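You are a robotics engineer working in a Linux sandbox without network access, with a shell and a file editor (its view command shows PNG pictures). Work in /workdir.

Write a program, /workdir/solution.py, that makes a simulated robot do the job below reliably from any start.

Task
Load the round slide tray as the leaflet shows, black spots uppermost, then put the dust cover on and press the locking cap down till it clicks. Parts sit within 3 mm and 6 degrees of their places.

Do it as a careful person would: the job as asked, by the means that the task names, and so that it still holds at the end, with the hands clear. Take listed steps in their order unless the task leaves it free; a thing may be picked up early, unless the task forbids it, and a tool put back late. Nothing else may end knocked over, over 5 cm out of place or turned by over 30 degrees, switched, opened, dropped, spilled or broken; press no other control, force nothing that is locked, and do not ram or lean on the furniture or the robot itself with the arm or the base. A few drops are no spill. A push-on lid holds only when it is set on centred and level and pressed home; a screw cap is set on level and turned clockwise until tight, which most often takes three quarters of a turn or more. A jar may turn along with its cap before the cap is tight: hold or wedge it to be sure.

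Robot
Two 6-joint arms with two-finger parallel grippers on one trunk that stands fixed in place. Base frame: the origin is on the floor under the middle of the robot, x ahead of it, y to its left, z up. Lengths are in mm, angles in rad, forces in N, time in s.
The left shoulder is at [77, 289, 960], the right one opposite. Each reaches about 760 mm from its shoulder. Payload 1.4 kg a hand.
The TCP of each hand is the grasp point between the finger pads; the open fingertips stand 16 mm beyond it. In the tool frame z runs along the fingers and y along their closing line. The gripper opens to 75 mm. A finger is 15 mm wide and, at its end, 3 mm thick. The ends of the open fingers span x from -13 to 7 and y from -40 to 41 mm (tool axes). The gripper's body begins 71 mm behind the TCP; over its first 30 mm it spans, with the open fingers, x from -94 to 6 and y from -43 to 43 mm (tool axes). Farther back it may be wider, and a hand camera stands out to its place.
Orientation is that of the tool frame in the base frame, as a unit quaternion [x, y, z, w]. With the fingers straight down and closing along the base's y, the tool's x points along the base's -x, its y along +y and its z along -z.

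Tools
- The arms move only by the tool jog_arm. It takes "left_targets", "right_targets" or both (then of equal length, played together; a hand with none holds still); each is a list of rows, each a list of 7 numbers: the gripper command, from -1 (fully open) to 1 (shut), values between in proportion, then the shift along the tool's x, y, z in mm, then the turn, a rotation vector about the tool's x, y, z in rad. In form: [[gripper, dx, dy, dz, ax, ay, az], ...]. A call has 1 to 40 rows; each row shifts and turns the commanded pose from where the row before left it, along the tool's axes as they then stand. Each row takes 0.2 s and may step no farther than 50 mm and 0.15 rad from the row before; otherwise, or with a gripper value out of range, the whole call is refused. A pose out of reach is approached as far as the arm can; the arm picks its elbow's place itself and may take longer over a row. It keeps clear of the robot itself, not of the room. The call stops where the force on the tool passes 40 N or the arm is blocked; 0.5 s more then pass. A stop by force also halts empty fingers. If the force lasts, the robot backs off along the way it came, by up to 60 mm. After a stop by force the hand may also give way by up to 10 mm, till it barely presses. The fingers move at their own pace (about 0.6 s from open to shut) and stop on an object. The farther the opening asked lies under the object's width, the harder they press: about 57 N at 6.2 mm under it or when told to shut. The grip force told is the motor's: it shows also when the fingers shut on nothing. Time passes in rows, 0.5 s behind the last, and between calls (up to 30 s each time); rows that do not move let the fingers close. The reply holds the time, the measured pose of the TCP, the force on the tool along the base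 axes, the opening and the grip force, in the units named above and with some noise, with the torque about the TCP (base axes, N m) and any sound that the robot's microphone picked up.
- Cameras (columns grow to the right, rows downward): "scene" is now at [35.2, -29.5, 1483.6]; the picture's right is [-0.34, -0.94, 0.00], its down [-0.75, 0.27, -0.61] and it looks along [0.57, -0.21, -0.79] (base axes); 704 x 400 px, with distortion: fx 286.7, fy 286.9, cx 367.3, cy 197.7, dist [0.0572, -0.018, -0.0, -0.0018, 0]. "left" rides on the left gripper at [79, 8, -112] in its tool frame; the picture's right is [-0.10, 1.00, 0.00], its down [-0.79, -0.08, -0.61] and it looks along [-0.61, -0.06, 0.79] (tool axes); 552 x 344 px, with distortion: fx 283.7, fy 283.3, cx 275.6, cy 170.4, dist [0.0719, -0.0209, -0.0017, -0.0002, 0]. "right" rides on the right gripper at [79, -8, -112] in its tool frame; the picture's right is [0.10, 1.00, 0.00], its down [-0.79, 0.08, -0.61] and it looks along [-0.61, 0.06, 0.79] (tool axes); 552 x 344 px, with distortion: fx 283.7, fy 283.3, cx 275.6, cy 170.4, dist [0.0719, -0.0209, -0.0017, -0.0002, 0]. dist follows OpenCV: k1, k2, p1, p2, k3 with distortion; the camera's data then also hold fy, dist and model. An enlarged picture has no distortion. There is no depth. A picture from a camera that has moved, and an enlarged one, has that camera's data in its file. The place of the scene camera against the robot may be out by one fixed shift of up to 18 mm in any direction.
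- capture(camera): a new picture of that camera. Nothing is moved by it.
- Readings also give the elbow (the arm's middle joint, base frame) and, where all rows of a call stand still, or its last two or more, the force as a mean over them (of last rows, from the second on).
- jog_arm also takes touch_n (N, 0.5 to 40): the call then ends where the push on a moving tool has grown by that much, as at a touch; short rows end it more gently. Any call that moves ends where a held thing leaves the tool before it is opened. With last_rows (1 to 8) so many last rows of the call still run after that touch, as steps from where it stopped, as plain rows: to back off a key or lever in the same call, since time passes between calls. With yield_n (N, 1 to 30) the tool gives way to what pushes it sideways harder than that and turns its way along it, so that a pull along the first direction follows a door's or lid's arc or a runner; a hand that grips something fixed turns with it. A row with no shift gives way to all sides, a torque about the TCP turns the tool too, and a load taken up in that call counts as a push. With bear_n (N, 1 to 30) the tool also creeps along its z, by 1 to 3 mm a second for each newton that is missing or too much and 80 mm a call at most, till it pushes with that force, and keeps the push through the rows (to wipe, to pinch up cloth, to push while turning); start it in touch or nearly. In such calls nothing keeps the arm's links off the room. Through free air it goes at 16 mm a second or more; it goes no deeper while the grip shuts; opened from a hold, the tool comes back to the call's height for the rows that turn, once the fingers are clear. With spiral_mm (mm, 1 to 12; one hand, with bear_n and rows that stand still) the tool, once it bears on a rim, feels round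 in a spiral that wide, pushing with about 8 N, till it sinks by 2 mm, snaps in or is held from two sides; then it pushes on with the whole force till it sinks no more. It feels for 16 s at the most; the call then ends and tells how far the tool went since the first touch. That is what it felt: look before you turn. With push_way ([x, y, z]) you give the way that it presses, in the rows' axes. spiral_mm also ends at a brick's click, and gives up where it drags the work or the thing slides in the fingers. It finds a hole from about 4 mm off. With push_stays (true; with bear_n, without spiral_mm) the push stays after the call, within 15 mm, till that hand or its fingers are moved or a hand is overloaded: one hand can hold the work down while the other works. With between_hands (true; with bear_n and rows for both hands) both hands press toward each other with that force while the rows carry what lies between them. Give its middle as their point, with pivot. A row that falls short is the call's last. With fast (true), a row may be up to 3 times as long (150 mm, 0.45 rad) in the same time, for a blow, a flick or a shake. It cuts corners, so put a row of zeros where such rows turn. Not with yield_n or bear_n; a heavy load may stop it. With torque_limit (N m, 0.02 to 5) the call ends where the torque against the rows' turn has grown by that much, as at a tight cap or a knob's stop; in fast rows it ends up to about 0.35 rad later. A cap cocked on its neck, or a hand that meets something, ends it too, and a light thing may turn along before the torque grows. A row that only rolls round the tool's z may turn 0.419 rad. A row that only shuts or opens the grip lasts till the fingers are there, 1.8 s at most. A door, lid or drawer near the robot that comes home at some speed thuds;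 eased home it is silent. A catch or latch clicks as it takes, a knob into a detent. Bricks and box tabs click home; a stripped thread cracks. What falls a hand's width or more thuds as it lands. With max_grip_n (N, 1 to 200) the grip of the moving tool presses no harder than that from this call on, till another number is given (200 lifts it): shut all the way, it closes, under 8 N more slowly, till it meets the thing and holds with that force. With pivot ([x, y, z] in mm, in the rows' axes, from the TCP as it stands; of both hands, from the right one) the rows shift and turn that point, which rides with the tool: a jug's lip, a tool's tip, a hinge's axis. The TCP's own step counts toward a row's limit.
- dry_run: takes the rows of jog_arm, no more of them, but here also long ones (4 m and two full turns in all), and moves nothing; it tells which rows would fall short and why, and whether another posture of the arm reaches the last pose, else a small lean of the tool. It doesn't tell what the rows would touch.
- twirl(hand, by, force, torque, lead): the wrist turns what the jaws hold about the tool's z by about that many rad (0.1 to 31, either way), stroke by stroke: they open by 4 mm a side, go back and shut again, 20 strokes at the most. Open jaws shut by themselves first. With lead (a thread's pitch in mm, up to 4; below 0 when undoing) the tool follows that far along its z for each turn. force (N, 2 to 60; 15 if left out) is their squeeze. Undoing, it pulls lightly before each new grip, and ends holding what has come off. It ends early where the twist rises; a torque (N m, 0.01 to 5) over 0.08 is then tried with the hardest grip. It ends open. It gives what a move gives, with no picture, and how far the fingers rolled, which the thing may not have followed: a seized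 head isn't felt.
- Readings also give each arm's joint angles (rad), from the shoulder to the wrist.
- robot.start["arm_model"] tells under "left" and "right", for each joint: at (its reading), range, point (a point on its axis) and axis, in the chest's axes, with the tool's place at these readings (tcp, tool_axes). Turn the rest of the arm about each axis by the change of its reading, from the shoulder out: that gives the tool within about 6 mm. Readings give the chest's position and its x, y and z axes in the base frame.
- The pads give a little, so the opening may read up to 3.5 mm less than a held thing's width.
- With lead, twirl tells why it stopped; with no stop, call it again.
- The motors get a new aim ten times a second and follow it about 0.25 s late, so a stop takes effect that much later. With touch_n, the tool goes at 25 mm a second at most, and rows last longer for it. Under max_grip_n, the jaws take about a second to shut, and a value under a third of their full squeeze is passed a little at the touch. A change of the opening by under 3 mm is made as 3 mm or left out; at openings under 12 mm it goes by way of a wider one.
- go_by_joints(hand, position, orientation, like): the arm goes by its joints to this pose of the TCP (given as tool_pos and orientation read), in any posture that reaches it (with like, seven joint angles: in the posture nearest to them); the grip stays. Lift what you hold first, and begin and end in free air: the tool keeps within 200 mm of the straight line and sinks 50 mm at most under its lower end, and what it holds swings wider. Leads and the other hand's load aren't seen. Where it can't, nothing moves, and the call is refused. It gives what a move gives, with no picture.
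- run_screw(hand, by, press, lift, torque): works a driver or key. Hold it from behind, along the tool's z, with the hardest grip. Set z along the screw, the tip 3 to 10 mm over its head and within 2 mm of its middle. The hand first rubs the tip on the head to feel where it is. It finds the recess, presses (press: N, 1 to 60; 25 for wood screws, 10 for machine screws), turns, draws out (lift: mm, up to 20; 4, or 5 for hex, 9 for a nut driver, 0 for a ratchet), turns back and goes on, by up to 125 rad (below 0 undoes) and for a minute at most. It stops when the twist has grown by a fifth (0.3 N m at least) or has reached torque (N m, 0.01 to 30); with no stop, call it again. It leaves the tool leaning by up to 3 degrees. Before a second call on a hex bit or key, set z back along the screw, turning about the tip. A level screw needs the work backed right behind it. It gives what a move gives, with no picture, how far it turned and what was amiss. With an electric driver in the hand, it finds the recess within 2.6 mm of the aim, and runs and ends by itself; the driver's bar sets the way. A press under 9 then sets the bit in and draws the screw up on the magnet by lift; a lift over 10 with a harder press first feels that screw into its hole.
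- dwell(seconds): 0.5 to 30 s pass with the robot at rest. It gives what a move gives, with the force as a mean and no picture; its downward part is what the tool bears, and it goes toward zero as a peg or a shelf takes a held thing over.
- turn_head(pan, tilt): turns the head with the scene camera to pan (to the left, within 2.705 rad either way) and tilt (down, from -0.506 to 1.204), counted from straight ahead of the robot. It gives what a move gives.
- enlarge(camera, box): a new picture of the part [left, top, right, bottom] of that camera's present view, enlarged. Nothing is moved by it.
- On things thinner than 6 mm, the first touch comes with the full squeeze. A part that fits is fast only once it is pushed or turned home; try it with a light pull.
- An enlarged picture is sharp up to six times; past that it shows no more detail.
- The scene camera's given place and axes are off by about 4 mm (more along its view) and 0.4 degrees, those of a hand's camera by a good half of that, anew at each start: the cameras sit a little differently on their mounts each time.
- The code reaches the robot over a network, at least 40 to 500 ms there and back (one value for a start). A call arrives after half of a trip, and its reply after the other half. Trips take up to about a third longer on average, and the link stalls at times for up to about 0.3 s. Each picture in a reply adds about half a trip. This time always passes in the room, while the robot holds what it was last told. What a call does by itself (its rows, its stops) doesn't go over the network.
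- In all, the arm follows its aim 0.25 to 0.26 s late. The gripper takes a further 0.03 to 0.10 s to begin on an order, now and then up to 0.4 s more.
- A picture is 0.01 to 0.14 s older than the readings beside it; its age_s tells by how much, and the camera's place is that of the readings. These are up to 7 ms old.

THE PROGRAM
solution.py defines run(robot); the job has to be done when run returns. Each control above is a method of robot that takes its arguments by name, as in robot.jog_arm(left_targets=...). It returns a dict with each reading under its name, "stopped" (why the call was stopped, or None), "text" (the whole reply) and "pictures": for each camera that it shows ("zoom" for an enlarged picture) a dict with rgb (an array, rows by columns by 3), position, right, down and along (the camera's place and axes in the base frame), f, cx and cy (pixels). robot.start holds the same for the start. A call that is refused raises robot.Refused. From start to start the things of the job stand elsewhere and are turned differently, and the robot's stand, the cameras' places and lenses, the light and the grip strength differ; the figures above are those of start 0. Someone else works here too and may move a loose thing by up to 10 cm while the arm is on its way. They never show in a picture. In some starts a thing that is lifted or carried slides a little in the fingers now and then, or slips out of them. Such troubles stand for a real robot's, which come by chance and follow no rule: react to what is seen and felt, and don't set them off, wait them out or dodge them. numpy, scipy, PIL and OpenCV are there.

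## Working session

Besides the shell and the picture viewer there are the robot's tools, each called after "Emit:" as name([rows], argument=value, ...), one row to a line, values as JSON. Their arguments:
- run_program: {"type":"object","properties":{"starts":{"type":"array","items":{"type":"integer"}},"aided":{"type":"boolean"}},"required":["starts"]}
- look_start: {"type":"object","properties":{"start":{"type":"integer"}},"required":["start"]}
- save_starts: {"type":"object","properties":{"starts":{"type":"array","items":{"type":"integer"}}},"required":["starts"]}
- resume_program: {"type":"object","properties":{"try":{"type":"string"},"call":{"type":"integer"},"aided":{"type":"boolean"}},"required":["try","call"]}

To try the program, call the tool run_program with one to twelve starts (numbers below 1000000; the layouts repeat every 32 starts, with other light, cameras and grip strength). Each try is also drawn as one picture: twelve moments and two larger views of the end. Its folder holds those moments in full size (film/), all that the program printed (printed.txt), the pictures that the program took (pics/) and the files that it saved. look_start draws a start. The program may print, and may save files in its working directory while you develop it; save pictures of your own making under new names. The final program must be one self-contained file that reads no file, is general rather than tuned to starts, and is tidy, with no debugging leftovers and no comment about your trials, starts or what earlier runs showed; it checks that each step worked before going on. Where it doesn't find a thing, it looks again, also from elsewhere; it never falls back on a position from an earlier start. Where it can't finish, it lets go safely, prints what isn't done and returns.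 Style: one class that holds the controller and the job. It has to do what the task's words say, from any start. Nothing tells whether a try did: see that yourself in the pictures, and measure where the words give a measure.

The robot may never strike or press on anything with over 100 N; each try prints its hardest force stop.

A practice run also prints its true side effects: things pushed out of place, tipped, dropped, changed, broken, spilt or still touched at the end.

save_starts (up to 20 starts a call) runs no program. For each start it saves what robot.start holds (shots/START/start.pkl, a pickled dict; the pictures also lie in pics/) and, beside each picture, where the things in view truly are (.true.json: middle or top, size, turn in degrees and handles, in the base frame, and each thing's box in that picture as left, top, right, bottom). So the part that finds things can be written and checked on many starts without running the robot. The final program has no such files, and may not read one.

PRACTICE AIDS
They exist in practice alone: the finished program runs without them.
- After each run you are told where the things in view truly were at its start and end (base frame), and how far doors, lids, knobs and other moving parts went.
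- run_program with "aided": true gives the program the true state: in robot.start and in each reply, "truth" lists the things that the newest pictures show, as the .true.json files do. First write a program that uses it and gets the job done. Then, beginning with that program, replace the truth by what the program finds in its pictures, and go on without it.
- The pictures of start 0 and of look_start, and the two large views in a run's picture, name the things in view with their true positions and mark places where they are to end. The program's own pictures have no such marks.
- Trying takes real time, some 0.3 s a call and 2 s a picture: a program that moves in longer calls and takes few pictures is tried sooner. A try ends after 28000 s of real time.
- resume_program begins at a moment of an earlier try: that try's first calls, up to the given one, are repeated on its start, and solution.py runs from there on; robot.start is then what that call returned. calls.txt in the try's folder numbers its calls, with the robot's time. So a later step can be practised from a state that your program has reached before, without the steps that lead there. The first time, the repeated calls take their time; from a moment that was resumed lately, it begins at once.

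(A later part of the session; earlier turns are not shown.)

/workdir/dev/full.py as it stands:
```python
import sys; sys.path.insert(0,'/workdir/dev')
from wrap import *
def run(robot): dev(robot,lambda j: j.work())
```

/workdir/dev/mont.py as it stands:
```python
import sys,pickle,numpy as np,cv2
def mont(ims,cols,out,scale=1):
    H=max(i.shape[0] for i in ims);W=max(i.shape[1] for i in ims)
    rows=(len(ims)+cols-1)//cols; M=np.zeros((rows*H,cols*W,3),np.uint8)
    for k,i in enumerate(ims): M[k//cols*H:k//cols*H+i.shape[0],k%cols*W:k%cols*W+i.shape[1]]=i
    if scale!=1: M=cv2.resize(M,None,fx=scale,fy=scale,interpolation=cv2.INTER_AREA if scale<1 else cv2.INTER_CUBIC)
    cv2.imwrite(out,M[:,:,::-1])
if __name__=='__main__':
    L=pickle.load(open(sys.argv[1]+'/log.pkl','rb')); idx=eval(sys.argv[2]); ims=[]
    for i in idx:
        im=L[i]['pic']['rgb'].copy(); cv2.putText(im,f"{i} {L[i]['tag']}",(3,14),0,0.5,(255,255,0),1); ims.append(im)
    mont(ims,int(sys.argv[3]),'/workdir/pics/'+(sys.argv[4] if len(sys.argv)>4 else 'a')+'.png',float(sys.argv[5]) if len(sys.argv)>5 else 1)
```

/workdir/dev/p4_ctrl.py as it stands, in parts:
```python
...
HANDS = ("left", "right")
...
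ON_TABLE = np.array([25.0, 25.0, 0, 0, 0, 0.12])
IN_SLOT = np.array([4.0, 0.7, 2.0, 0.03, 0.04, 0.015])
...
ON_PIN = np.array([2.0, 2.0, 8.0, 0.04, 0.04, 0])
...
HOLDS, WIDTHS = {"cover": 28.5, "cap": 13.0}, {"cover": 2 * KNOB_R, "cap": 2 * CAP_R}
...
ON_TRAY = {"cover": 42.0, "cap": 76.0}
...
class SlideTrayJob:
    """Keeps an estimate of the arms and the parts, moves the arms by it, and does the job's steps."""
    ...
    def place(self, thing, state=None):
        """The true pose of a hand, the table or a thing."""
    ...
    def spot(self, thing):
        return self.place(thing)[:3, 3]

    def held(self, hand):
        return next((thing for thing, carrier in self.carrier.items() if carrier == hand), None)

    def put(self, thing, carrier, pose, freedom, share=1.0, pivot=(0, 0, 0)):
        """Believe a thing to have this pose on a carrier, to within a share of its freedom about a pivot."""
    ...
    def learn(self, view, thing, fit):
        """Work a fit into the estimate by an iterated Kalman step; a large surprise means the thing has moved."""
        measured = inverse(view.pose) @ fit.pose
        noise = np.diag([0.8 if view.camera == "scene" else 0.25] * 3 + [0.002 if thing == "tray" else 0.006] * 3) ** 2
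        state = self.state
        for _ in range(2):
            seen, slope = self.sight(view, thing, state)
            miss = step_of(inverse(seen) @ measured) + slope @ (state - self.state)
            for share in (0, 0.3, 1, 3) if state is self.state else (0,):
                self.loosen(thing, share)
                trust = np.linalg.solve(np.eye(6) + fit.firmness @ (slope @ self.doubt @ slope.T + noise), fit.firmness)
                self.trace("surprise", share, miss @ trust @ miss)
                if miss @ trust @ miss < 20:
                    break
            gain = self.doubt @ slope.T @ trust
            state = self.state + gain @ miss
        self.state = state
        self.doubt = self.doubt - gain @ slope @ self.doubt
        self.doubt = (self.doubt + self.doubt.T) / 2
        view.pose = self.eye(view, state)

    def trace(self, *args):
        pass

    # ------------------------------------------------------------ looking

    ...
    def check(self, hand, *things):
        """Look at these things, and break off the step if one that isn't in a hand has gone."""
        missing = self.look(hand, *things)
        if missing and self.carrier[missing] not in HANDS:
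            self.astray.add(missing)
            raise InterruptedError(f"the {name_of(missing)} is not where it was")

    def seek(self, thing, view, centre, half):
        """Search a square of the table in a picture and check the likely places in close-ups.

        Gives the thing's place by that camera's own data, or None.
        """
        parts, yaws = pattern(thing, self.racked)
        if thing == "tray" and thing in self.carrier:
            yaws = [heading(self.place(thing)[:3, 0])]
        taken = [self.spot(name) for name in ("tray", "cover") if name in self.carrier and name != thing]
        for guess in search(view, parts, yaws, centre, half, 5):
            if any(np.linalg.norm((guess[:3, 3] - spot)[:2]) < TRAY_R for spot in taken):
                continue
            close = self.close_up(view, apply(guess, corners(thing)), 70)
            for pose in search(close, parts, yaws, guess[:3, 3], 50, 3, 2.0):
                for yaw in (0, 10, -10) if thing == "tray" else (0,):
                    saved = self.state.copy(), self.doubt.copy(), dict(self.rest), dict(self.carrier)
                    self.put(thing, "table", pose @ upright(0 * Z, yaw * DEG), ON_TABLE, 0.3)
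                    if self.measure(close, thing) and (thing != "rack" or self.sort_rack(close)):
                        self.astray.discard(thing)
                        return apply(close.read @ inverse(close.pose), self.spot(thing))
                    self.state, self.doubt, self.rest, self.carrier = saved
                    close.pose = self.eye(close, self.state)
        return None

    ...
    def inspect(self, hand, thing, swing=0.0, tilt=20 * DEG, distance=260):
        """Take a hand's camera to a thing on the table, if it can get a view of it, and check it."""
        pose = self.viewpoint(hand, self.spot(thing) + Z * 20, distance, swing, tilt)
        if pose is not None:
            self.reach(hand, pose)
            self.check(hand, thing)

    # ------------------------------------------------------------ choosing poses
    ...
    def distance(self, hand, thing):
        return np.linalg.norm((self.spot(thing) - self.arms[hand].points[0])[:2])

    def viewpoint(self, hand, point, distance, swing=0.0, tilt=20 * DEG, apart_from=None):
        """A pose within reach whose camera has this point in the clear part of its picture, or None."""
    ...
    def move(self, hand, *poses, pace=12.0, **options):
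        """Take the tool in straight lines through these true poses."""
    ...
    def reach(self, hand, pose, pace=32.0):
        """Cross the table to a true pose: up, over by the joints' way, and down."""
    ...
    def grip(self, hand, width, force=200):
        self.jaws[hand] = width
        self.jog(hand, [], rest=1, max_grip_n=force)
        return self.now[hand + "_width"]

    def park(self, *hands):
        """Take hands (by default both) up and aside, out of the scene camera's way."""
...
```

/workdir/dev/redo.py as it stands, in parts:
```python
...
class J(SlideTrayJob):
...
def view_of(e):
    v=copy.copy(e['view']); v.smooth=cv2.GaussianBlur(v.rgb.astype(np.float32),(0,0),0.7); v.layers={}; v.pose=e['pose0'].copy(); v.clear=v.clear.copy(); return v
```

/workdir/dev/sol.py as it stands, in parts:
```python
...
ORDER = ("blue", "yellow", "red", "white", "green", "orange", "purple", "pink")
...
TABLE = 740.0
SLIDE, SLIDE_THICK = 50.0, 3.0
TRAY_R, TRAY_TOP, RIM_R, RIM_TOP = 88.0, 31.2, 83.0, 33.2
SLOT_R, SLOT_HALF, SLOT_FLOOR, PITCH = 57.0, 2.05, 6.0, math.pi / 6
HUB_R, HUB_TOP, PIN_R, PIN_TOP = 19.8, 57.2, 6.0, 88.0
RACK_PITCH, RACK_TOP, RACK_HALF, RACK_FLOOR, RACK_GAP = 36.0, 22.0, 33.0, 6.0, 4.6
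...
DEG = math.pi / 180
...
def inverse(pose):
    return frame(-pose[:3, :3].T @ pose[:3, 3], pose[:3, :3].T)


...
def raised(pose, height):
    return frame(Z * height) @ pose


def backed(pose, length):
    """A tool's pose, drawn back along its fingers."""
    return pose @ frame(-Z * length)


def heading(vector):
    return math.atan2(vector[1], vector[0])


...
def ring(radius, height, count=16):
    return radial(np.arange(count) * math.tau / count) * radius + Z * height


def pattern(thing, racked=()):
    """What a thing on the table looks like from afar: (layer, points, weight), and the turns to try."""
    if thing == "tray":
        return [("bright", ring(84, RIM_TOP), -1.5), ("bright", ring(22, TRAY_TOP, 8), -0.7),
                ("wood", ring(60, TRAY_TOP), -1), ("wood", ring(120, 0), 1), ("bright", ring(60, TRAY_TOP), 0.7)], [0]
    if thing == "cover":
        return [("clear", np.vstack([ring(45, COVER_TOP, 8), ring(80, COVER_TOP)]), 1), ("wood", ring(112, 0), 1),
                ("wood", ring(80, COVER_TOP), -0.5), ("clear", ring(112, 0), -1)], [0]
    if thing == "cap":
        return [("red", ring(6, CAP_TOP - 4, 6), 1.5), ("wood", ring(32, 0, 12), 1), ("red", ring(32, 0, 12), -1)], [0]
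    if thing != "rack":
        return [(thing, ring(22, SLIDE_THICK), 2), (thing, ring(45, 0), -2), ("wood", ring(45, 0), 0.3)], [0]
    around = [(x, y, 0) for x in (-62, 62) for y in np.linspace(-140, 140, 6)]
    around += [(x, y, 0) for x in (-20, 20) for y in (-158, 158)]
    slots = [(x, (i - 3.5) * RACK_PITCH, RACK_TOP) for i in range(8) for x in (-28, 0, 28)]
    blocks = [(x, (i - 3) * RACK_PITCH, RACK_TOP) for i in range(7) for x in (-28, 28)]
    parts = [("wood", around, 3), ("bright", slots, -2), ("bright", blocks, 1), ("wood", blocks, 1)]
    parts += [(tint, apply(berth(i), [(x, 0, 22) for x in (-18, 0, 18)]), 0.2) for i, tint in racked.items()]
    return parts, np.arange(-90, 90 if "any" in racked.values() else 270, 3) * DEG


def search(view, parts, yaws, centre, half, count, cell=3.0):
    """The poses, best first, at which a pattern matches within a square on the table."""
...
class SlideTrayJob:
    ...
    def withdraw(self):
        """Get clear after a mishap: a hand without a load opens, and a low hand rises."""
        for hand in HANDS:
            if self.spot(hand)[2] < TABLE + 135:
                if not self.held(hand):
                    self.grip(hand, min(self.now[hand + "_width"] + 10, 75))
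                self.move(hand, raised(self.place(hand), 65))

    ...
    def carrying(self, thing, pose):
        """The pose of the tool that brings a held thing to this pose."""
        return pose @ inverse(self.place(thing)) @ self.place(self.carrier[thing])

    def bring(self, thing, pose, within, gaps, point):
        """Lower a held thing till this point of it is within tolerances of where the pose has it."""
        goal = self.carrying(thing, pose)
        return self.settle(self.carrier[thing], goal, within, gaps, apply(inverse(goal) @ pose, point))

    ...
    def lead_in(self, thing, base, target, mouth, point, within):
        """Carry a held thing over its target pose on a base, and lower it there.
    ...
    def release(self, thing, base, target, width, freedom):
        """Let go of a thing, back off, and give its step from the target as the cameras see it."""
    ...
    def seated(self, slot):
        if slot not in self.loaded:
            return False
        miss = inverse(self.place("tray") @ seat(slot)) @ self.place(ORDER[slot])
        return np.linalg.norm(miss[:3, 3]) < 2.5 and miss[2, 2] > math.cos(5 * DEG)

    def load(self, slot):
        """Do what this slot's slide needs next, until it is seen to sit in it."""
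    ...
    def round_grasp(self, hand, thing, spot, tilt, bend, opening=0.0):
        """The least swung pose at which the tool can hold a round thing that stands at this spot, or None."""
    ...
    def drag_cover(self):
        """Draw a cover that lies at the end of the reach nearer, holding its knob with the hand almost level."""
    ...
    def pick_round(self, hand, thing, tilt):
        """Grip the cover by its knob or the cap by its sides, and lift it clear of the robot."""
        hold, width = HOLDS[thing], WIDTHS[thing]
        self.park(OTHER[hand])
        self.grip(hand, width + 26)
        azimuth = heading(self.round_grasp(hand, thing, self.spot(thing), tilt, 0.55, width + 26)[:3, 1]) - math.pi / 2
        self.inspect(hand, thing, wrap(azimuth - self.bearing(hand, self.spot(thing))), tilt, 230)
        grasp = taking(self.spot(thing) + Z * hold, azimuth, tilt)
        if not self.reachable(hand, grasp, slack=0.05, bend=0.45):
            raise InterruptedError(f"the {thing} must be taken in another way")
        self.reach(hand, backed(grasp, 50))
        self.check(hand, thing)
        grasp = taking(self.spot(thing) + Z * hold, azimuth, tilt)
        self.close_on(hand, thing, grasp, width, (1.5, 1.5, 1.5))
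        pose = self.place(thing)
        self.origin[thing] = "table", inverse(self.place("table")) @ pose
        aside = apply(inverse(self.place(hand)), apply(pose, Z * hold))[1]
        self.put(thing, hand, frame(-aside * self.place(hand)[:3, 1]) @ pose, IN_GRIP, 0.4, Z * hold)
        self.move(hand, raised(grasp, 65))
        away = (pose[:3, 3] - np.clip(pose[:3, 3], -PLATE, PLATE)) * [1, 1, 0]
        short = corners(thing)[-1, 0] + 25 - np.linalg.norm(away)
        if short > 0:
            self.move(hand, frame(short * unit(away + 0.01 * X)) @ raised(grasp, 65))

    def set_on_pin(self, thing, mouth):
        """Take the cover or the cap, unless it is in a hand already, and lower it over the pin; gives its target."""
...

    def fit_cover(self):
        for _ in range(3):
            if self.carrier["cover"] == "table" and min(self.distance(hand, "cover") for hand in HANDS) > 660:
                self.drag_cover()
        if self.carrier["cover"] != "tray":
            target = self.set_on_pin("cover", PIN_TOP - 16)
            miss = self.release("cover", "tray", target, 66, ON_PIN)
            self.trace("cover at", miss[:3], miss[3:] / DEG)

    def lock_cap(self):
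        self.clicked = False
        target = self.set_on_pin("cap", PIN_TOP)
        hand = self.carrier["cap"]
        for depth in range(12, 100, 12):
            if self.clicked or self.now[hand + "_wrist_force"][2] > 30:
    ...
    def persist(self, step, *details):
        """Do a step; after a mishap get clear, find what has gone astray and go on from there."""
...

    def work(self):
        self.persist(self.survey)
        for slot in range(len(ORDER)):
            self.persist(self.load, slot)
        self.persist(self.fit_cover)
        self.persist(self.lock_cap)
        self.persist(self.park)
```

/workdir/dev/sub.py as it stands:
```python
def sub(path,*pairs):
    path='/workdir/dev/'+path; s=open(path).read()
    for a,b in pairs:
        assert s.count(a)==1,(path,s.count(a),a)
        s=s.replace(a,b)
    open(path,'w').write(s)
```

```bash
cd /workdir; sed -n '/find tray/,$p' runs/028_start0/trace.txt | tail -90; cat dev/show.py dev/sm.sh dev/redo.py dev/t22.py
```

```text
[392] t=710.8 find tray
#21 scene tray n=26 share=0.13 [ 43.2 -14.8   0. ] [-0.  -0.1  5.3]
#21 scene tray n=29 share=0.14 [ 38.5 -10.8   0.1] [ 0.   0.1 -1.5]
#21 scene tray n=18 share=0.09 [ 60.8 -42.9   0.1] [ 0.  0. -3.]
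#21 scene tray n=28 share=0.14 [28.  33.5 -0. ] [-0.  -0.   5.2]
#21 scene tray n=29 share=0.14 [33.7 33.9 -0. ] [ 0.   0.  -2.1]
#21 scene tray n=19 share=0.09 [10.2 32.9  0.1] [-0.   0.   3.5]
#21 scene tray n=28 share=0.14 [ 57.2 -62.9  -0.1] [0.  0.  4.1]
#21 scene tray n=28 share=0.14 [ 39.3 -52.9   0.1] [ 0.  -0.  -2.8]
#21 scene tray n=18 share=0.09 [ 47.4 -63.9   0.1] [ 0.   0.  -3.6]
#22 scene tray n=28 share=0.14 [32.6 -2.5 -0. ] [0.  0.  3.7]
#22 scene tray n=27 share=0.13 [37.5 -9.6  0. ] [ 0.   0.  -1.8]
#22 scene tray n=20 share=0.10 [22.9 -1.5 -0.1] [0.  0.  0.1]
#22 scene tray n=28 share=0.14 [24.5 36.5 -0.1] [-0.   0.   3.9]
#22 scene tray n=24 share=0.12 [35.8 33.9 -0. ] [ 0. -0.  0.]
#22 scene tray n=17 share=0.08 [39.5  1.9 -0. ] [0.  0.  1.3]
#22 scene tray n=22 share=0.11 [-33.2  54.6  -0.1] [-0.  -0.   4.6]
#22 scene tray n=25 share=0.12 [-1.1 63.2 -0.1] [-0.   0.  -1.3]
#22 scene tray n=19 share=0.09 [8.2 3.2 0.1] [-0.  -0.   0.1]
#23 scene tray n=25 share=0.12 [16.5 -6.6 -0. ] [ 0.  -0.   5.6]
#23 scene tray n=32 share=0.16 [37.7 -9.5  0.1] [ 0.   0.  -1.5]
#23 scene tray n=18 share=0.09 [ 58.5 -41.3  -0. ] [ 0.   0.  -3.7]
#23 scene tray n=26 share=0.13 [ 43.4 -67.1  -0.1] [0.  0.  5.8]
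#23 scene tray n=28 share=0.14 [ 40.6 -52.9   0.1] [ 0.1 -0.  -2.6]
#23 scene tray n=27 share=0.13 [82.3 27.   0. ] [-0.   0.  -4.4]
#23 scene tray n=34 share=0.17 [85.1 -0.4 -0.1] [0.  0.  0.3]
#23 scene tray n=23 share=0.11 [ 39.3 -50.2   0.1] [ 0.  -0.  -2.5]
#23 scene tray n=26 share=0.13 [70.4 35.1  0.1] [0.  0.  0.5]
#25 scene tray n=19 share=0.09 [-6.1 32.5 -0.1] [ 0.   0.  -3.2]
#25 scene tray n=25 share=0.13 [ 36.4 -63.1   0.1] [ 0.  -0.  -3.2]
#25 scene tray n=22 share=0.11 [-38.   16.6  -0.1] [-0.   0.  -2.2]
#25 scene tray n=21 share=0.11 [ 39.1 -59.7   0.1] [-0.  -0.   7.4]
#25 scene tray n=24 share=0.12 [-16.3   8.1  -0. ] [ 0.  -0.  -3.1]
#25 scene tray n=19 share=0.09 [ 2.5 -4.6  0.1] [ 0.  -0.  -0.5]
#25 scene tray n=18 share=0.09 [11.3 -7.2  0.1] [-0.  -0.  -4.2]
#25 scene tray n=22 share=0.11 [ 22.7 -48.8  -0. ] [ 0.   0.1 -1.9]
#25 scene tray n=21 share=0.10 [-10.9 -18.8  -0.1] [-0.  0. -2.]
#26 scene tray n=16 share=0.08 [ 52.5 -49.8   0.1] [-0.  -0.  -1.9]
#26 scene tray n=23 share=0.11 [ 23.1 -53.6   0. ] [ 0.  -0.  -3.2]
#26 scene tray n=19 share=0.09 [-47.8  47.1  -0.1] [-0.   0.  -0.7]
#26 scene tray n=20 share=0.10 [ 0.7  5.  -0. ] [-0. -0.  5.]
#26 scene tray n=24 share=0.12 [ 41.1 -66.3   0. ] [ 0.   0.  -1.4]
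#26 scene tray n=20 share=0.10 [-33.2   5.3  -0.1] [-0.   0.  -0.3]
#26 scene tray n=21 share=0.10 [ 16.8 -55.9  -0. ] [0. 0. 2.]
#26 scene tray n=23 share=0.11 [ 18.  -53.    0.2] [-0.  -0.  -1.2]
#26 scene tray n=19 share=0.09 [  6.5 -52.2  -0. ] [ 0.   0.  -1.8]
#27 scene tray n=38 share=0.22 [-51.6 -28.9  -0.1] [ 0.  -0.1 -7.8]
#27 scene tray n=24 share=0.13 [ 23.8 -19.3   0.1] [0.  0.  0.8]
#27 scene tray n=44 share=0.25 [-47.4 -36.6  -0.1] [-0.   0.   0.7]
#27 scene tray n=25 share=0.15 [-16.7 -17.6  -0.1] [ 0.   0.  -6.9]
#27 scene tray n=22 share=0.13 [44.1  1.7 -0.2] [ 0.   0.1 -0.4]
#27 scene tray n=35 share=0.20 [-37.1 -29.7   0.1] [-0.1 -0.1 -1.3]
#27 scene tray n=35 share=0.20 [ 55.  -44.4   0.5] [ -0.   -0.1 -11.6]
#27 scene tray n=40 share=0.22 [11.1 88.7  0.1] [-0.1 -0.   6.3]
#27 scene tray n=36 share=0.18 [-60.9 -15.1  -0.3] [-0.  -0.   0.9]
#29 scene tray n=22 share=0.11 [ 41.9 -57.2   0.3] [0. 0. 4.]
#29 scene tray n=19 share=0.10 [ 20.1 -19.5   0.3] [-0.1  0.   1.8]
#29 scene tray n=20 share=0.10 [ 64.3 -46.7  -0.2] [ 0.1  0.1 -0.1]
#29 scene tray n=25 share=0.13 [30.4 -6.7  0. ] [0.  0.  3.7]
#29 scene tray n=20 share=0.10 [ 48.7 -48.2   0.3] [-0.   0.  -3.4]
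#29 scene tray n=17 share=0.08 [45.2  0.8  0.4] [-0.  -0.  -1.6]
#29 scene tray n=24 share=0.12 [ 47.2 -67.    0.2] [ 0.   0.  -6.8]
#29 scene tray n=21 share=0.10 [ 33.8 -71.9   0.2] [ 0.   0.  -0.1]
#29 scene tray n=21 share=0.10 [ 70.  -54.2   0.4] [ 0.   0.  -2.1]
#30 scene tray n=157 share=0.78 [29.   7.7 -0.1] [-0.  -0.   0.4]
left off [ 0.3 -0.3 -0.1 -1.1  2.1  0.8] gain% [-0.4  0.2  0.   0.  -0.1 -0.4] foot [-0.9 -0.   0.3] mount [0.9 0.3 1.3] [0.  0.1 0. ]
right off [ 0.3  0.2 -0.  -0.1 -0.2  1.4] gain% [-0.4  0.1  0.7  1.   0.2 -0.3] foot [ 6.1 -2.9 -0.2] mount [ 1.1 -0.6  1.9] [-0.  -0.  -0.1]
scene [-5.4 -3.3 -1.5] table [-0.1]
cpu 23.388365038000003 clock 733.5 calls 406 pics 31
import sys,pickle,glob,numpy as np,cv2
from mont import mont
def load(n):
    n,_,k=str(n).partition('_'); return pickle.load(open(glob.glob(f'/workdir/runs/{int(n):03d}_start'+(k or '*'))[0]+'/log.pkl','rb'))
def pic(e,i,sc=1,crop=None,marks=True):
    v=e['view']; im=v.rgb; o=np.zeros(2)
    if crop: im=im[crop[1]:crop[3],crop[0]:crop[2]]; o=np.array(crop[:2])
    im=cv2.resize(im,None,fx=sc,fy=sc,interpolation=cv2.INTER_CUBIC)
    for m,c in zip(e['marks'] if marks else [],[(0,255,0),(0,255,255),(255,0,255),(255,255,0)]*9):
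        for u in m: cv2.circle(im,tuple(int(x) for x in np.clip((u-o+.5)*sc-.5,-99,9999)*16),14,c,-1,cv2.LINE_AA,4)
    cv2.putText(im,f"{i}{e['tag']}",(3,im.shape[0]-6),0,0.5,(255,255,0),1); return im
if __name__=='__main__':
    a=sys.argv; L=load(a[1]); sc=float(a[4]) if len(a)>4 else 1; crop=eval(a[5]) if len(a)>5 else None
    mont([pic(L[i],i%len(L),sc,crop,len(a)<7) for i in eval(a[2])],int(a[3]),'/workdir/pics/a.png')
# short summary of traces
for d in /workdir/runs/$(printf %03d $1)_start${2:-*}; do echo "== $d"; awk '/STOPPED|TEXT|Error|cpu|steps|MISHAP|cap at|cover at|no watcher|drag|pressing/{print} /share=/{split($5,a,"="); if(a[2]<0.55 && $2!="scene")print} /entered/{split($0,a,"["); n=split(a[3],b," "); if(b[n]+0>7)print}' $d/trace.txt | grep -v "^\[[0-9]\]\|^\[1[01]\]\|heard: snap$" | cut -c1-${3:-170}; done
import pickle,glob,copy,numpy as np,cv2,sol
from sol import *
def logs(*runs):
    for r in runs:
        for d in sorted(glob.glob(f'/workdir/runs/{r}')):
            try: yield d.split('/')[-1],pickle.load(open(d+'/log.pkl','rb'))
            except Exception as e: pass
class J(SlideTrayJob):
    def __init__(s,e):
        s.__dict__.update(copy.deepcopy(e['snap'])); s.now=e['now']; s.fits=[]
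    def trace(s,kind,*a):
        if kind=='fit': s.fits.append(a[2])
def view_of(e):
    v=copy.copy(e['view']); v.smooth=cv2.GaussianBlur(v.rgb.astype(np.float32),(0,0),0.7); v.layers={}; v.pose=e['pose0'].copy(); v.clear=v.clear.copy(); return v
import pickle,numpy as np,time,sys
from sol import *
class R: pass
def job(n):
    d=f'/workdir/runs/{12 if n<8 else 13:03d}_start{n}'
    tr,start=pickle.load(open(d+'/truth.pkl','rb')); r=R(); r.start=start; j=SlideTrayJob(r)
    for k,name in (('tray','round slide tray'),('cover','dust cover'),('cap','locking cap')):
        j.put(k,'table',upright(tr[name]['centre'],(tr[name]['yaw']-90)*DEG),ON_TABLE)
    a,b=np.array(tr['red slide']['centre']),np.array(tr['white slide']['centre'])
    j.put('rack','table',upright((a+b)/2,heading(a-b)+np.pi/2),ON_TABLE)
    for i,c in enumerate('red orange blue pink green yellow purple white'.split()):
        j.racked[i]=c; j.put(c,'rack',j.place('rack')@berth(i),IN_SLOT)
    return j
if __name__=='__main__':
  for n in range(16):
    j=job(n); t=time.time(); out=[]
    for th in ('cover','cap'):
        p=j.plan_round(th); out.append(p and (p[0][0],round(p[1]/DEG)))
    for a in (3,-3):
        p=j.plan_turn(a); out.append((p[0][0],round(p[1]/DEG),round(p[2]/DEG)))
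    sl=[]
    for s in range(8):
        try: p=j.plan_slide(s); sl.append(p[0][0]+str(round(p[1]/DEG)))
        except RuntimeError: sl.append('--')
    print(n,out,*sl,round(time.time()-t,1))
```

View /workdir/start0/pics/000_scene.png

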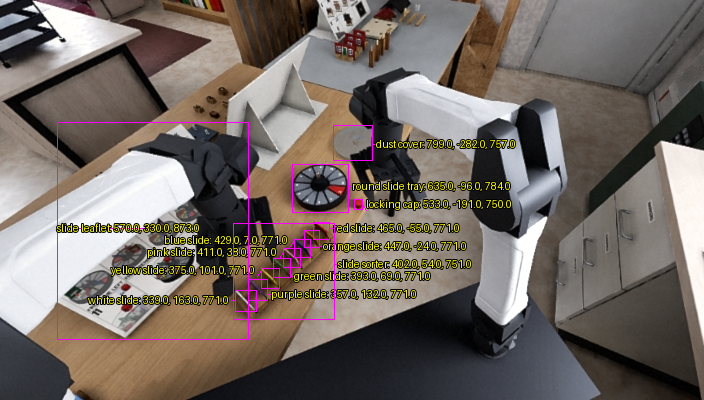

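```bash
cd /workdir/dev; python3 show.py 28 "[20,21,24,30]" 2 1; grep -n "MISHAP\|not where\|cover at\|cap at" ../runs/028_start0/trace.txt; sed -n '60,140p' ../runs/028_start0/trace.txt | cut -c1-150
```

```text
38:[341] t=619.0 cover at [ 0.5  0.1 -0.3] [0.1 0.  0. ]
86:[390] t=698.6 cap at [-0.7 -0.1 -1.1] [0.3 0.7 0. ]
    settle 0 [ 1.8 -0.4  1.6] [ 0.2 -0.1 -0. ]
    settle 0 [-0.7 -0.3  2. ] [-0.3 -0.1  0.2]
[368] t=669.0 entered [0.3 1.4 9.5]
    settle 12 [ 0.2 -0.7 11.4] [-0.2 -0.9  0.1]
    settle 0 [-0.2 -0.   1.3] [-0.1 -0.4 -0. ]
#15 left tray n=76 share=0.77 [ 0.2 -0.2 -0.3] [ 0.  -0.1  0. ]
[372] t=673.4 out of sight cap
#16 right tray n=73 share=0.78 [ 0.5  0.2 -0.5] [-0.  -0.1 -0.1]
#16 right cap n=36 share=0.86 [ 1.5  1.  -0.9] [-0.3  0.8 -0. ]
    settle 5 [-0.1 -0.8  0.3] [ 0.1 -0.1 -0.2]
    settle 0 [-0.3 -0.2 -1.5] [0.  0.2 0.2]
[376] t=679.2 entered [ 4.   1.6 11.5]
    settle 5 [-1.8 -0.1 -4.1] [0.  0.4 0.2]
    settle 0 [ 0.7  0.  -1.6] [0.1 0.  0.2]
[380] t=686.0 entered [-1.  -1.1  3.1]
    settle 0 [ 1.4  0.2 -0.3] [-0.1 -0.1  0.1]
#17 right tray n=78 share=0.82 [-0.1 -1.1 -0.6] [-0.   0.  -0.1]
[382] t=687.2 down [-0.7 -0.3  1.1]
[383] t=689.2 press 12 [-3.4, -0.9, 5.5] [-1.1 -0.2 -0.8]
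[384] t=690.8 press 24 [-3.9, -1.0, 9.0] [-0.8  0.2 -1.1]
   TEXT 385 heard: snap
[385] t=692.5 press 36 [-8.3, -2.1, 12.2] [-1.4 -0.  -2.9]
#18 right tray n=79 share=0.80 [-1.8  1.  -0.4] [0.  0.  0.2]
#18 right cap n=40 share=0.95 [ 1.   0.8 -1.9] [-0.6  1.3  0. ]
#19 left tray n=81 share=0.79 [-0.9  0.3 -0.4] [ 0.1 -0.   0.4]
#19 left cap n=41 share=1.00 [-0.5 -0.9 -0.2] [1.5 0.4 0. ]
[390] t=698.6 cap at [-0.7 -0.1 -1.1] [0.3 0.7 0. ]
[392] t=710.8 find tray
#21 scene tray n=26 share=0.13 [ 43.2 -14.8   0. ] [-0.  -0.1  5.3]
#21 scene tray n=29 share=0.14 [ 38.5 -10.8   0.1] [ 0.   0.1 -1.5]
#21 scene tray n=18 share=0.09 [ 60.8 -42.9   0.1] [ 0.  0. -3.]
#21 scene tray n=28 share=0.14 [28.  33.5 -0. ] [-0.  -0.   5.2]
#21 scene tray n=29 share=0.14 [33.7 33.9 -0. ] [ 0.   0.  -2.1]
#21 scene tray n=19 share=0.09 [10.2 32.9  0.1] [-0.   0.   3.5]
#21 scene tray n=28 share=0.14 [ 57.2 -62.9  -0.1] [0.  0.  4.1]
#21 scene tray n=28 share=0.14 [ 39.3 -52.9   0.1] [ 0.  -0.  -2.8]
#21 scene tray n=18 share=0.09 [ 47.4 -63.9   0.1] [ 0.   0.  -3.6]
#22 scene tray n=28 share=0.14 [32.6 -2.5 -0. ] [0.  0.  3.7]
#22 scene tray n=27 share=0.13 [37.5 -9.6  0. ] [ 0.   0.  -1.8]
#22 scene tray n=20 share=0.10 [22.9 -1.5 -0.1] [0.  0.  0.1]
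#22 scene tray n=28 share=0.14 [24.5 36.5 -0.1] [-0.   0.   3.9]
#22 scene tray n=24 share=0.12 [35.8 33.9 -0. ] [ 0. -0.  0.]
#22 scene tray n=17 share=0.08 [39.5  1.9 -0. ] [0.  0.  1.3]
#22 scene tray n=22 share=0.11 [-33.2  54.6  -0.1] [-0.  -0.   4.6]
#22 scene tray n=25 share=0.12 [-1.1 63.2 -0.1] [-0.   0.  -1.3]
#22 scene tray n=19 share=0.09 [8.2 3.2 0.1] [-0.  -0.   0.1]
#23 scene tray n=25 share=0.12 [16.5 -6.6 -0. ] [ 0.  -0.   5.6]
#23 scene tray n=32 share=0.16 [37.7 -9.5  0.1] [ 0.   0.  -1.5]
#23 scene tray n=18 share=0.09 [ 58.5 -41.3  -0. ] [ 0.   0.  -3.7]
#23 scene tray n=26 share=0.13 [ 43.4 -67.1  -0.1] [0.  0.  5.8]
#23 scene tray n=28 share=0.14 [ 40.6 -52.9   0.1] [ 0.1 -0.  -2.6]
#23 scene tray n=27 share=0.13 [82.3 27.   0. ] [-0.   0.  -4.4]
#23 scene tray n=34 share=0.17 [85.1 -0.4 -0.1] [0.  0.  0.3]
#23 scene tray n=23 share=0.11 [ 39.3 -50.2   0.1] [ 0.  -0.  -2.5]
#23 scene tray n=26 share=0.13 [70.4 35.1  0.1] [0.  0.  0.5]
#25 scene tray n=19 share=0.09 [-6.1 32.5 -0.1] [ 0.   0.  -3.2]
#25 scene tray n=25 share=0.13 [ 36.4 -63.1   0.1] [ 0.  -0.  -3.2]
#25 scene tray n=22 share=0.11 [-38.   16.6  -0.1] [-0.   0.  -2.2]
#25 scene tray n=21 share=0.11 [ 39.1 -59.7   0.1] [-0.  -0.   7.4]
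#25 scene tray n=24 share=0.12 [-16.3   8.1  -0. ] [ 0.  -0.  -3.1]
#25 scene tray n=19 share=0.09 [ 2.5 -4.6  0.1] [ 0.  -0.  -0.5]
#25 scene tray n=18 share=0.09 [11.3 -7.2  0.1] [-0.  -0.  -4.2]
#25 scene tray n=22 share=0.11 [ 22.7 -48.8  -0. ] [ 0.   0.1 -1.9]
#25 scene tray n=21 share=0.10 [-10.9 -18.8  -0.1] [-0.  0. -2.]
#26 scene tray n=16 share=0.08 [ 52.5 -49.8   0.1] [-0.  -0.  -1.9]
#26 scene tray n=23 share=0.11 [ 23.1 -53.6   0. ] [ 0.  -0.  -3.2]
#26 scene tray n=19 share=0.09 [-47.8  47.1  -0.1] [-0.   0.  -0.7]
#26 scene tray n=20 share=0.10 [ 0.7  5.  -0. ] [-0. -0.  5.]
#26 scene tray n=24 share=0.12 [ 41.1 -66.3   0. ] [ 0.   0.  -1.4]
#26 scene tray n=20 share=0.10 [-33.2   5.3  -0.1] [-0.   0.  -0.3]
#26 scene tray n=21 share=0.10 [ 16.8 -55.9  -0. ] [0. 0. 2.]
#26 scene tray n=23 share=0.11 [ 18.  -53.    0.2] [-0.  -0.  -1.2]
#26 scene tray n=19 share=0.09 [  6.5 -52.2  -0. ] [ 0.   0.  -1.8]
#27 scene tray n=38 share=0.22 [-51.6 -28.9  -0.1] [ 0.  -0.1 -7.8]
#27 scene tray n=24 share=0.13 [ 23.8 -19.3   0.1] [0.  0.  0.8]
#27 scene tray n=44 share=0.25 [-47.4 -36.6  -0.1] [-0.   0.   0.7]
#27 scene tray n=25 share=0.15 [-16.7 -17.6  -0.1] [ 0.   0.  -6.9]
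#27 scene tray n=22 share=0.13 [44.1  1.7 -0.2] [ 0.   0.1 -0.4]
#27 scene tray n=35 share=0.20 [-37.1 -29.7   0.1] [-0.1 -0.1 -1.3]
#27 scene tray n=35 share=0.20 [ 55.  -44.4   0.5] [ -0.   -0.1 -11.6]
#27 scene tray n=40 share=0.22 [11.1 88.7  0.1] [-0.1 -0.   6.3]
```

View /workdir/pics/a.png

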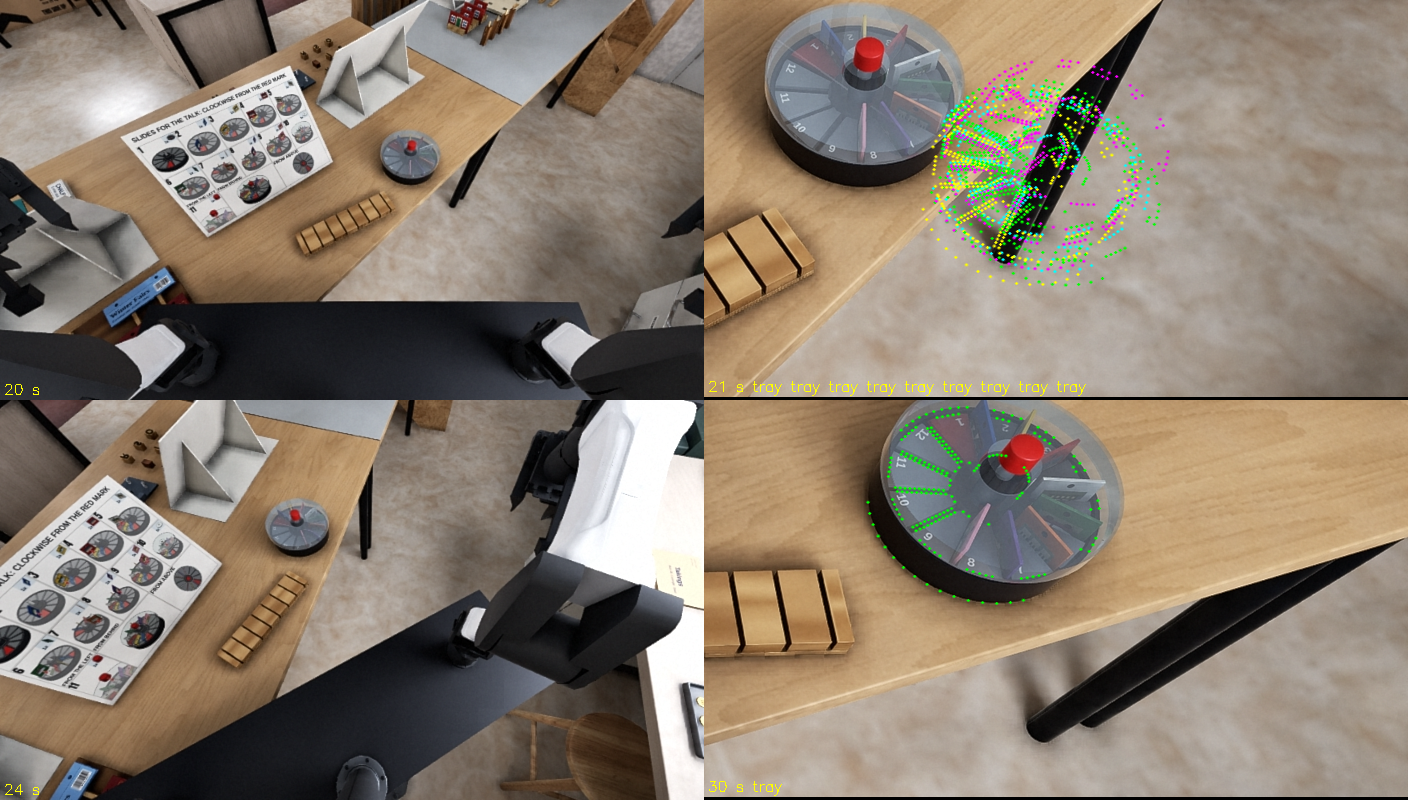

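```bash
cd /workdir/dev; cat sub.py; cat > t26.py <<'E'
from redo import *
L=pickle.load(open('/workdir/runs/028_start0/log.pkl','rb'))
P={'a':[("wood", np.vstack([ring(70,45),ring(35,45,8)]), -1.5), ("wood", ring(130,30), 1), ("bright", ring(84,10), -1),("clear", ring(60,60),1)],
   'b':[("wood", np.vstack([ring(70,45),ring(35,45,8)]), -1), ("wood", ring(130,30), 1), ("bright", ring(84,10), -0.7),("bright", ring(130,30), 0.7)],}
for i in (20,24,28,21,30):
    e=L[i]; j=J(e); v=view_of(e); true=J(L[20]).spot('tray')
    for k,p in P.items():
        print(i,k,[np.round((g[:3,3]-true)[:2]).tolist() for g in search(v,p,[0],np.r_[true[:2],TABLE],200,3)])
E
python3 t26.py
```

```text
def sub(path,*pairs):
    path='/workdir/dev/'+path; s=open(path).read()
    for a,b in pairs:
        assert s.count(a)==1,(path,s.count(a),a)
        s=s.replace(a,b)
    open(path,'w').write(s)
20 a [[9.0, 3.0], [198.0, 177.0], [-150.0, -162.0]]
20 b [[6.0, 3.0], [198.0, 174.0], [-114.0, -198.0]]
24 a [[9.0, 0.0], [198.0, 174.0], [-114.0, -198.0]]
24 b [[6.0, 3.0], [198.0, 171.0], [-111.0, -198.0]]
28 a [[9.0, 6.0], [198.0, 177.0], [-177.0, -189.0]]
28 b [[6.0, 6.0], [198.0, 177.0], [-117.0, -198.0]]
21 a [[-3.0, -3.0], [-150.0, -162.0], [-189.0, -198.0]]
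21 b [[-6.0, 0.0], [-117.0, -198.0], [117.0, 15.0]]
30 a [[9.0, 3.0], [-126.0, -198.0], [-162.0, -144.0]]
30 b [[-6.0, -3.0], [-114.0, -195.0], [96.0, 48.0]]
```

```bash
cd /workdir/dev; cat > e1.py <<'E'
from sub import sub
sub('p2_models.py',('''    if thing == "cover":
        return [("clear", np.vstack''','''    if thing == "covered tray":
        return [("wood", np.vstack([ring(70, 45), ring(35, 45, 8)]), -1.5), ("wood", ring(130, 30), 1),
                ("bright", ring(84, 10), -1), ("clear", ring(60, 60), 1)], [0]
    if thing == "cover":
        return [("clear", np.vstack'''))
sub('p4_ctrl.py',('''        parts, yaws = pattern(thing, self.racked)
''','''        covered = thing == "tray" and self.carrier.get("cover") == "tray"
        parts, yaws = pattern("covered tray" if covered else thing, self.racked)
'''),
('''for name in ("tray", "cover") if name in self.carrier and name != thing]''','''for name in ("tray", "cover") if self.carrier.get(name) == "table" and name != thing]'''),
('''        pose = self.viewpoint(hand, self.spot(thing) + Z * 20, distance, swing, tilt)
        if pose is not None:
            self.reach(hand, pose)
            self.check(hand, thing)
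''','''        for more in (0, 70, 140):
            pose = self.viewpoint(hand, self.spot(thing) + Z * 20, distance + more, swing, tilt)
            if pose is not None:
                self.reach(hand, pose)
                return self.check(hand, thing)
'''))
sub('p5_job.py',
('''        azimuth = heading(self.round_grasp(hand, thing, self.spot(thing), tilt, 0.55, width + 26)[:3, 1]) - math.pi / 2
''','''        azimuth = heading(self.round_grasp(hand, thing, self.spot(thing), tilt, 0.5, width + 26)[:3, 1]) - math.pi / 2
'''),
('''        self.origin[thing] = "table", inverse(self.place("table")) @ pose
''','''        self.origin[thing] = self.carrier[thing], inverse(self.place(self.carrier[thing])) @ pose
'''),
('''    def fit_cover(self):
        for _ in range(3):
            if self.carrier["cover"] == "table" and min(self.distance(hand, "cover") for hand in HANDS) > 660:
                self.drag_cover()
        if self.carrier["cover"] != "tray":
            target = self.set_on_pin("cover", PIN_TOP - 16)
            miss = self.release("cover", "tray", target, 66, ON_PIN)
            self.trace("cover at", miss[:3], miss[3:] / DEG)

    def lock_cap(self):
        self.clicked = False
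        target = self.set_on_pin("cap", PIN_TOP)
        hand = self.carrier["cap"]
''','''    def on_tray(self, thing):
        """Whether the cover or the cap is seen to sit level, centred and right down on the tray."""
        if self.carrier.get(thing) != "tray":
            return False
        pose = inverse(self.place("tray")) @ self.place(thing)
        return np.linalg.norm(pose[:3, 3] - Z * ON_TRAY[thing]) < 4.5 and pose[2, 2] > math.cos(4 * DEG)

    def fit_cover(self):
        """Do what the cover needs next, until it is seen to sit on the tray."""
        for _ in range(6):
            if self.on_tray("cover"):
                return
            if self.carrier["cover"] == "table" and min(self.distance(hand, "cover") for hand in HANDS) > 660:
                self.drag_cover()
            else:
                miss = self.release("cover", "tray", self.set_on_pin("cover", PIN_TOP - 16), 66, ON_PIN)
                self.trace("cover at", miss[:3], miss[3:] / DEG)
        raise RuntimeError("the cover could not be set on the tray")

    def lock_cap(self):
        """Set the cap on the pin and press it ever harder, until it clicks."""
        if self.clicked and self.carrier["cap"] == "tray":
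            return
        self.clicked = False
        target = self.set_on_pin("cap", PIN_TOP)
        hand = self.carrier["cap"]
'''),
('''    def work(self):
        self.persist(self.survey)
        for slot in range(len(ORDER)):
            self.persist(self.load, slot)
        self.persist(self.fit_cover)
        self.persist(self.lock_cap)
        self.persist(self.park)
''','''    def put_back(self, hand):
        """Return what a hand holds to where it was taken from."""
        thing = self.held(hand)
        base, target = self.origin[thing]
        if thing in ORDER:
            self.lead_in(thing, base, target, (RIM_TOP if base == "tray" else RACK_TOP) - SLOT_FLOOR, -Z * SLIDE / 2, (1.0, 0.7))
        else:
            self.reach(hand, self.carrying(thing, raised(self.place(base) @ target, 65)))
            self.bring(thing, self.place(base) @ target, (4, 4, 2), (20,), 0 * Z)
        self.put(thing, base, self.place(base) @ target, IN_SLOT if thing in ORDER else ON_TABLE, 0.5)
        self.grip(hand, WIDTHS.get(thing, -13) + 26)
        self.move(hand, backed(self.place(hand), 55))

    def let_go(self):
        """Leave off safely: put back what is held, as far as that works, and take the hands away."""
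        for hand in HANDS:
            try:
                if self.held(hand):
                    self.persist(self.put_back, hand)
                self.withdraw()
                self.park(hand)
            except (RuntimeError, InterruptedError, self.robot.Refused) as trouble:
                print(f"The {hand} hand could not get clear: {trouble}.")

    def undone(self):
        steps = [f"loading the {colour} slide" for slot, colour in enumerate(ORDER) if not self.seated(slot)]
        steps += [] if self.on_tray("cover") else ["putting the cover on"]
        return steps + ([] if self.clicked and self.on_tray("cap") else ["locking the cap"])

    def work(self):
        try:
            self.persist(self.survey)
            for slot in range(len(ORDER)):
                self.persist(self.load, slot)
            self.persist(self.fit_cover)
            self.persist(self.lock_cap)
        except (RuntimeError, self.robot.Refused) as trouble:
            self.trace("MISHAP", "GAVE UP", trouble)
            print(f"Gave up: {trouble}.")
        self.let_go()
        undone = self.undone()
        print("Not done: " + ", ".join(undone) + "." if undone else "The tray is loaded, covered and locked.")


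def run(robot):
    SlideTrayJob(robot).work()
'''))
E
python3 e1.py; sh build.sh; cat > final.py <<'E'
# builds the self-contained program
import re,sys
s=open('/workdir/dev/sol.py').read()
s=s.replace('''    def trace(self, *args):
        pass

''','')
out=[l for l in s.split('\n') if 'self.trace(' not in l]
s='\n'.join(out)
compile(s,'x','exec')
open(sys.argv[1] if len(sys.argv)>1 else '/workdir/solution.py','w').write(s)
E
python3 final.py /tmp/x.py; python3 -m pyflakes /tmp/x.py 2>&1 | head; grep -n "^def run\|^from sol" wrap.py full.py; cp full.py ../solution.py
```

```text
python3.13: No module named pyflakes
wrap.py:2:from sol import *
full.py:3:def run(robot): dev(robot,lambda j: j.work())
```

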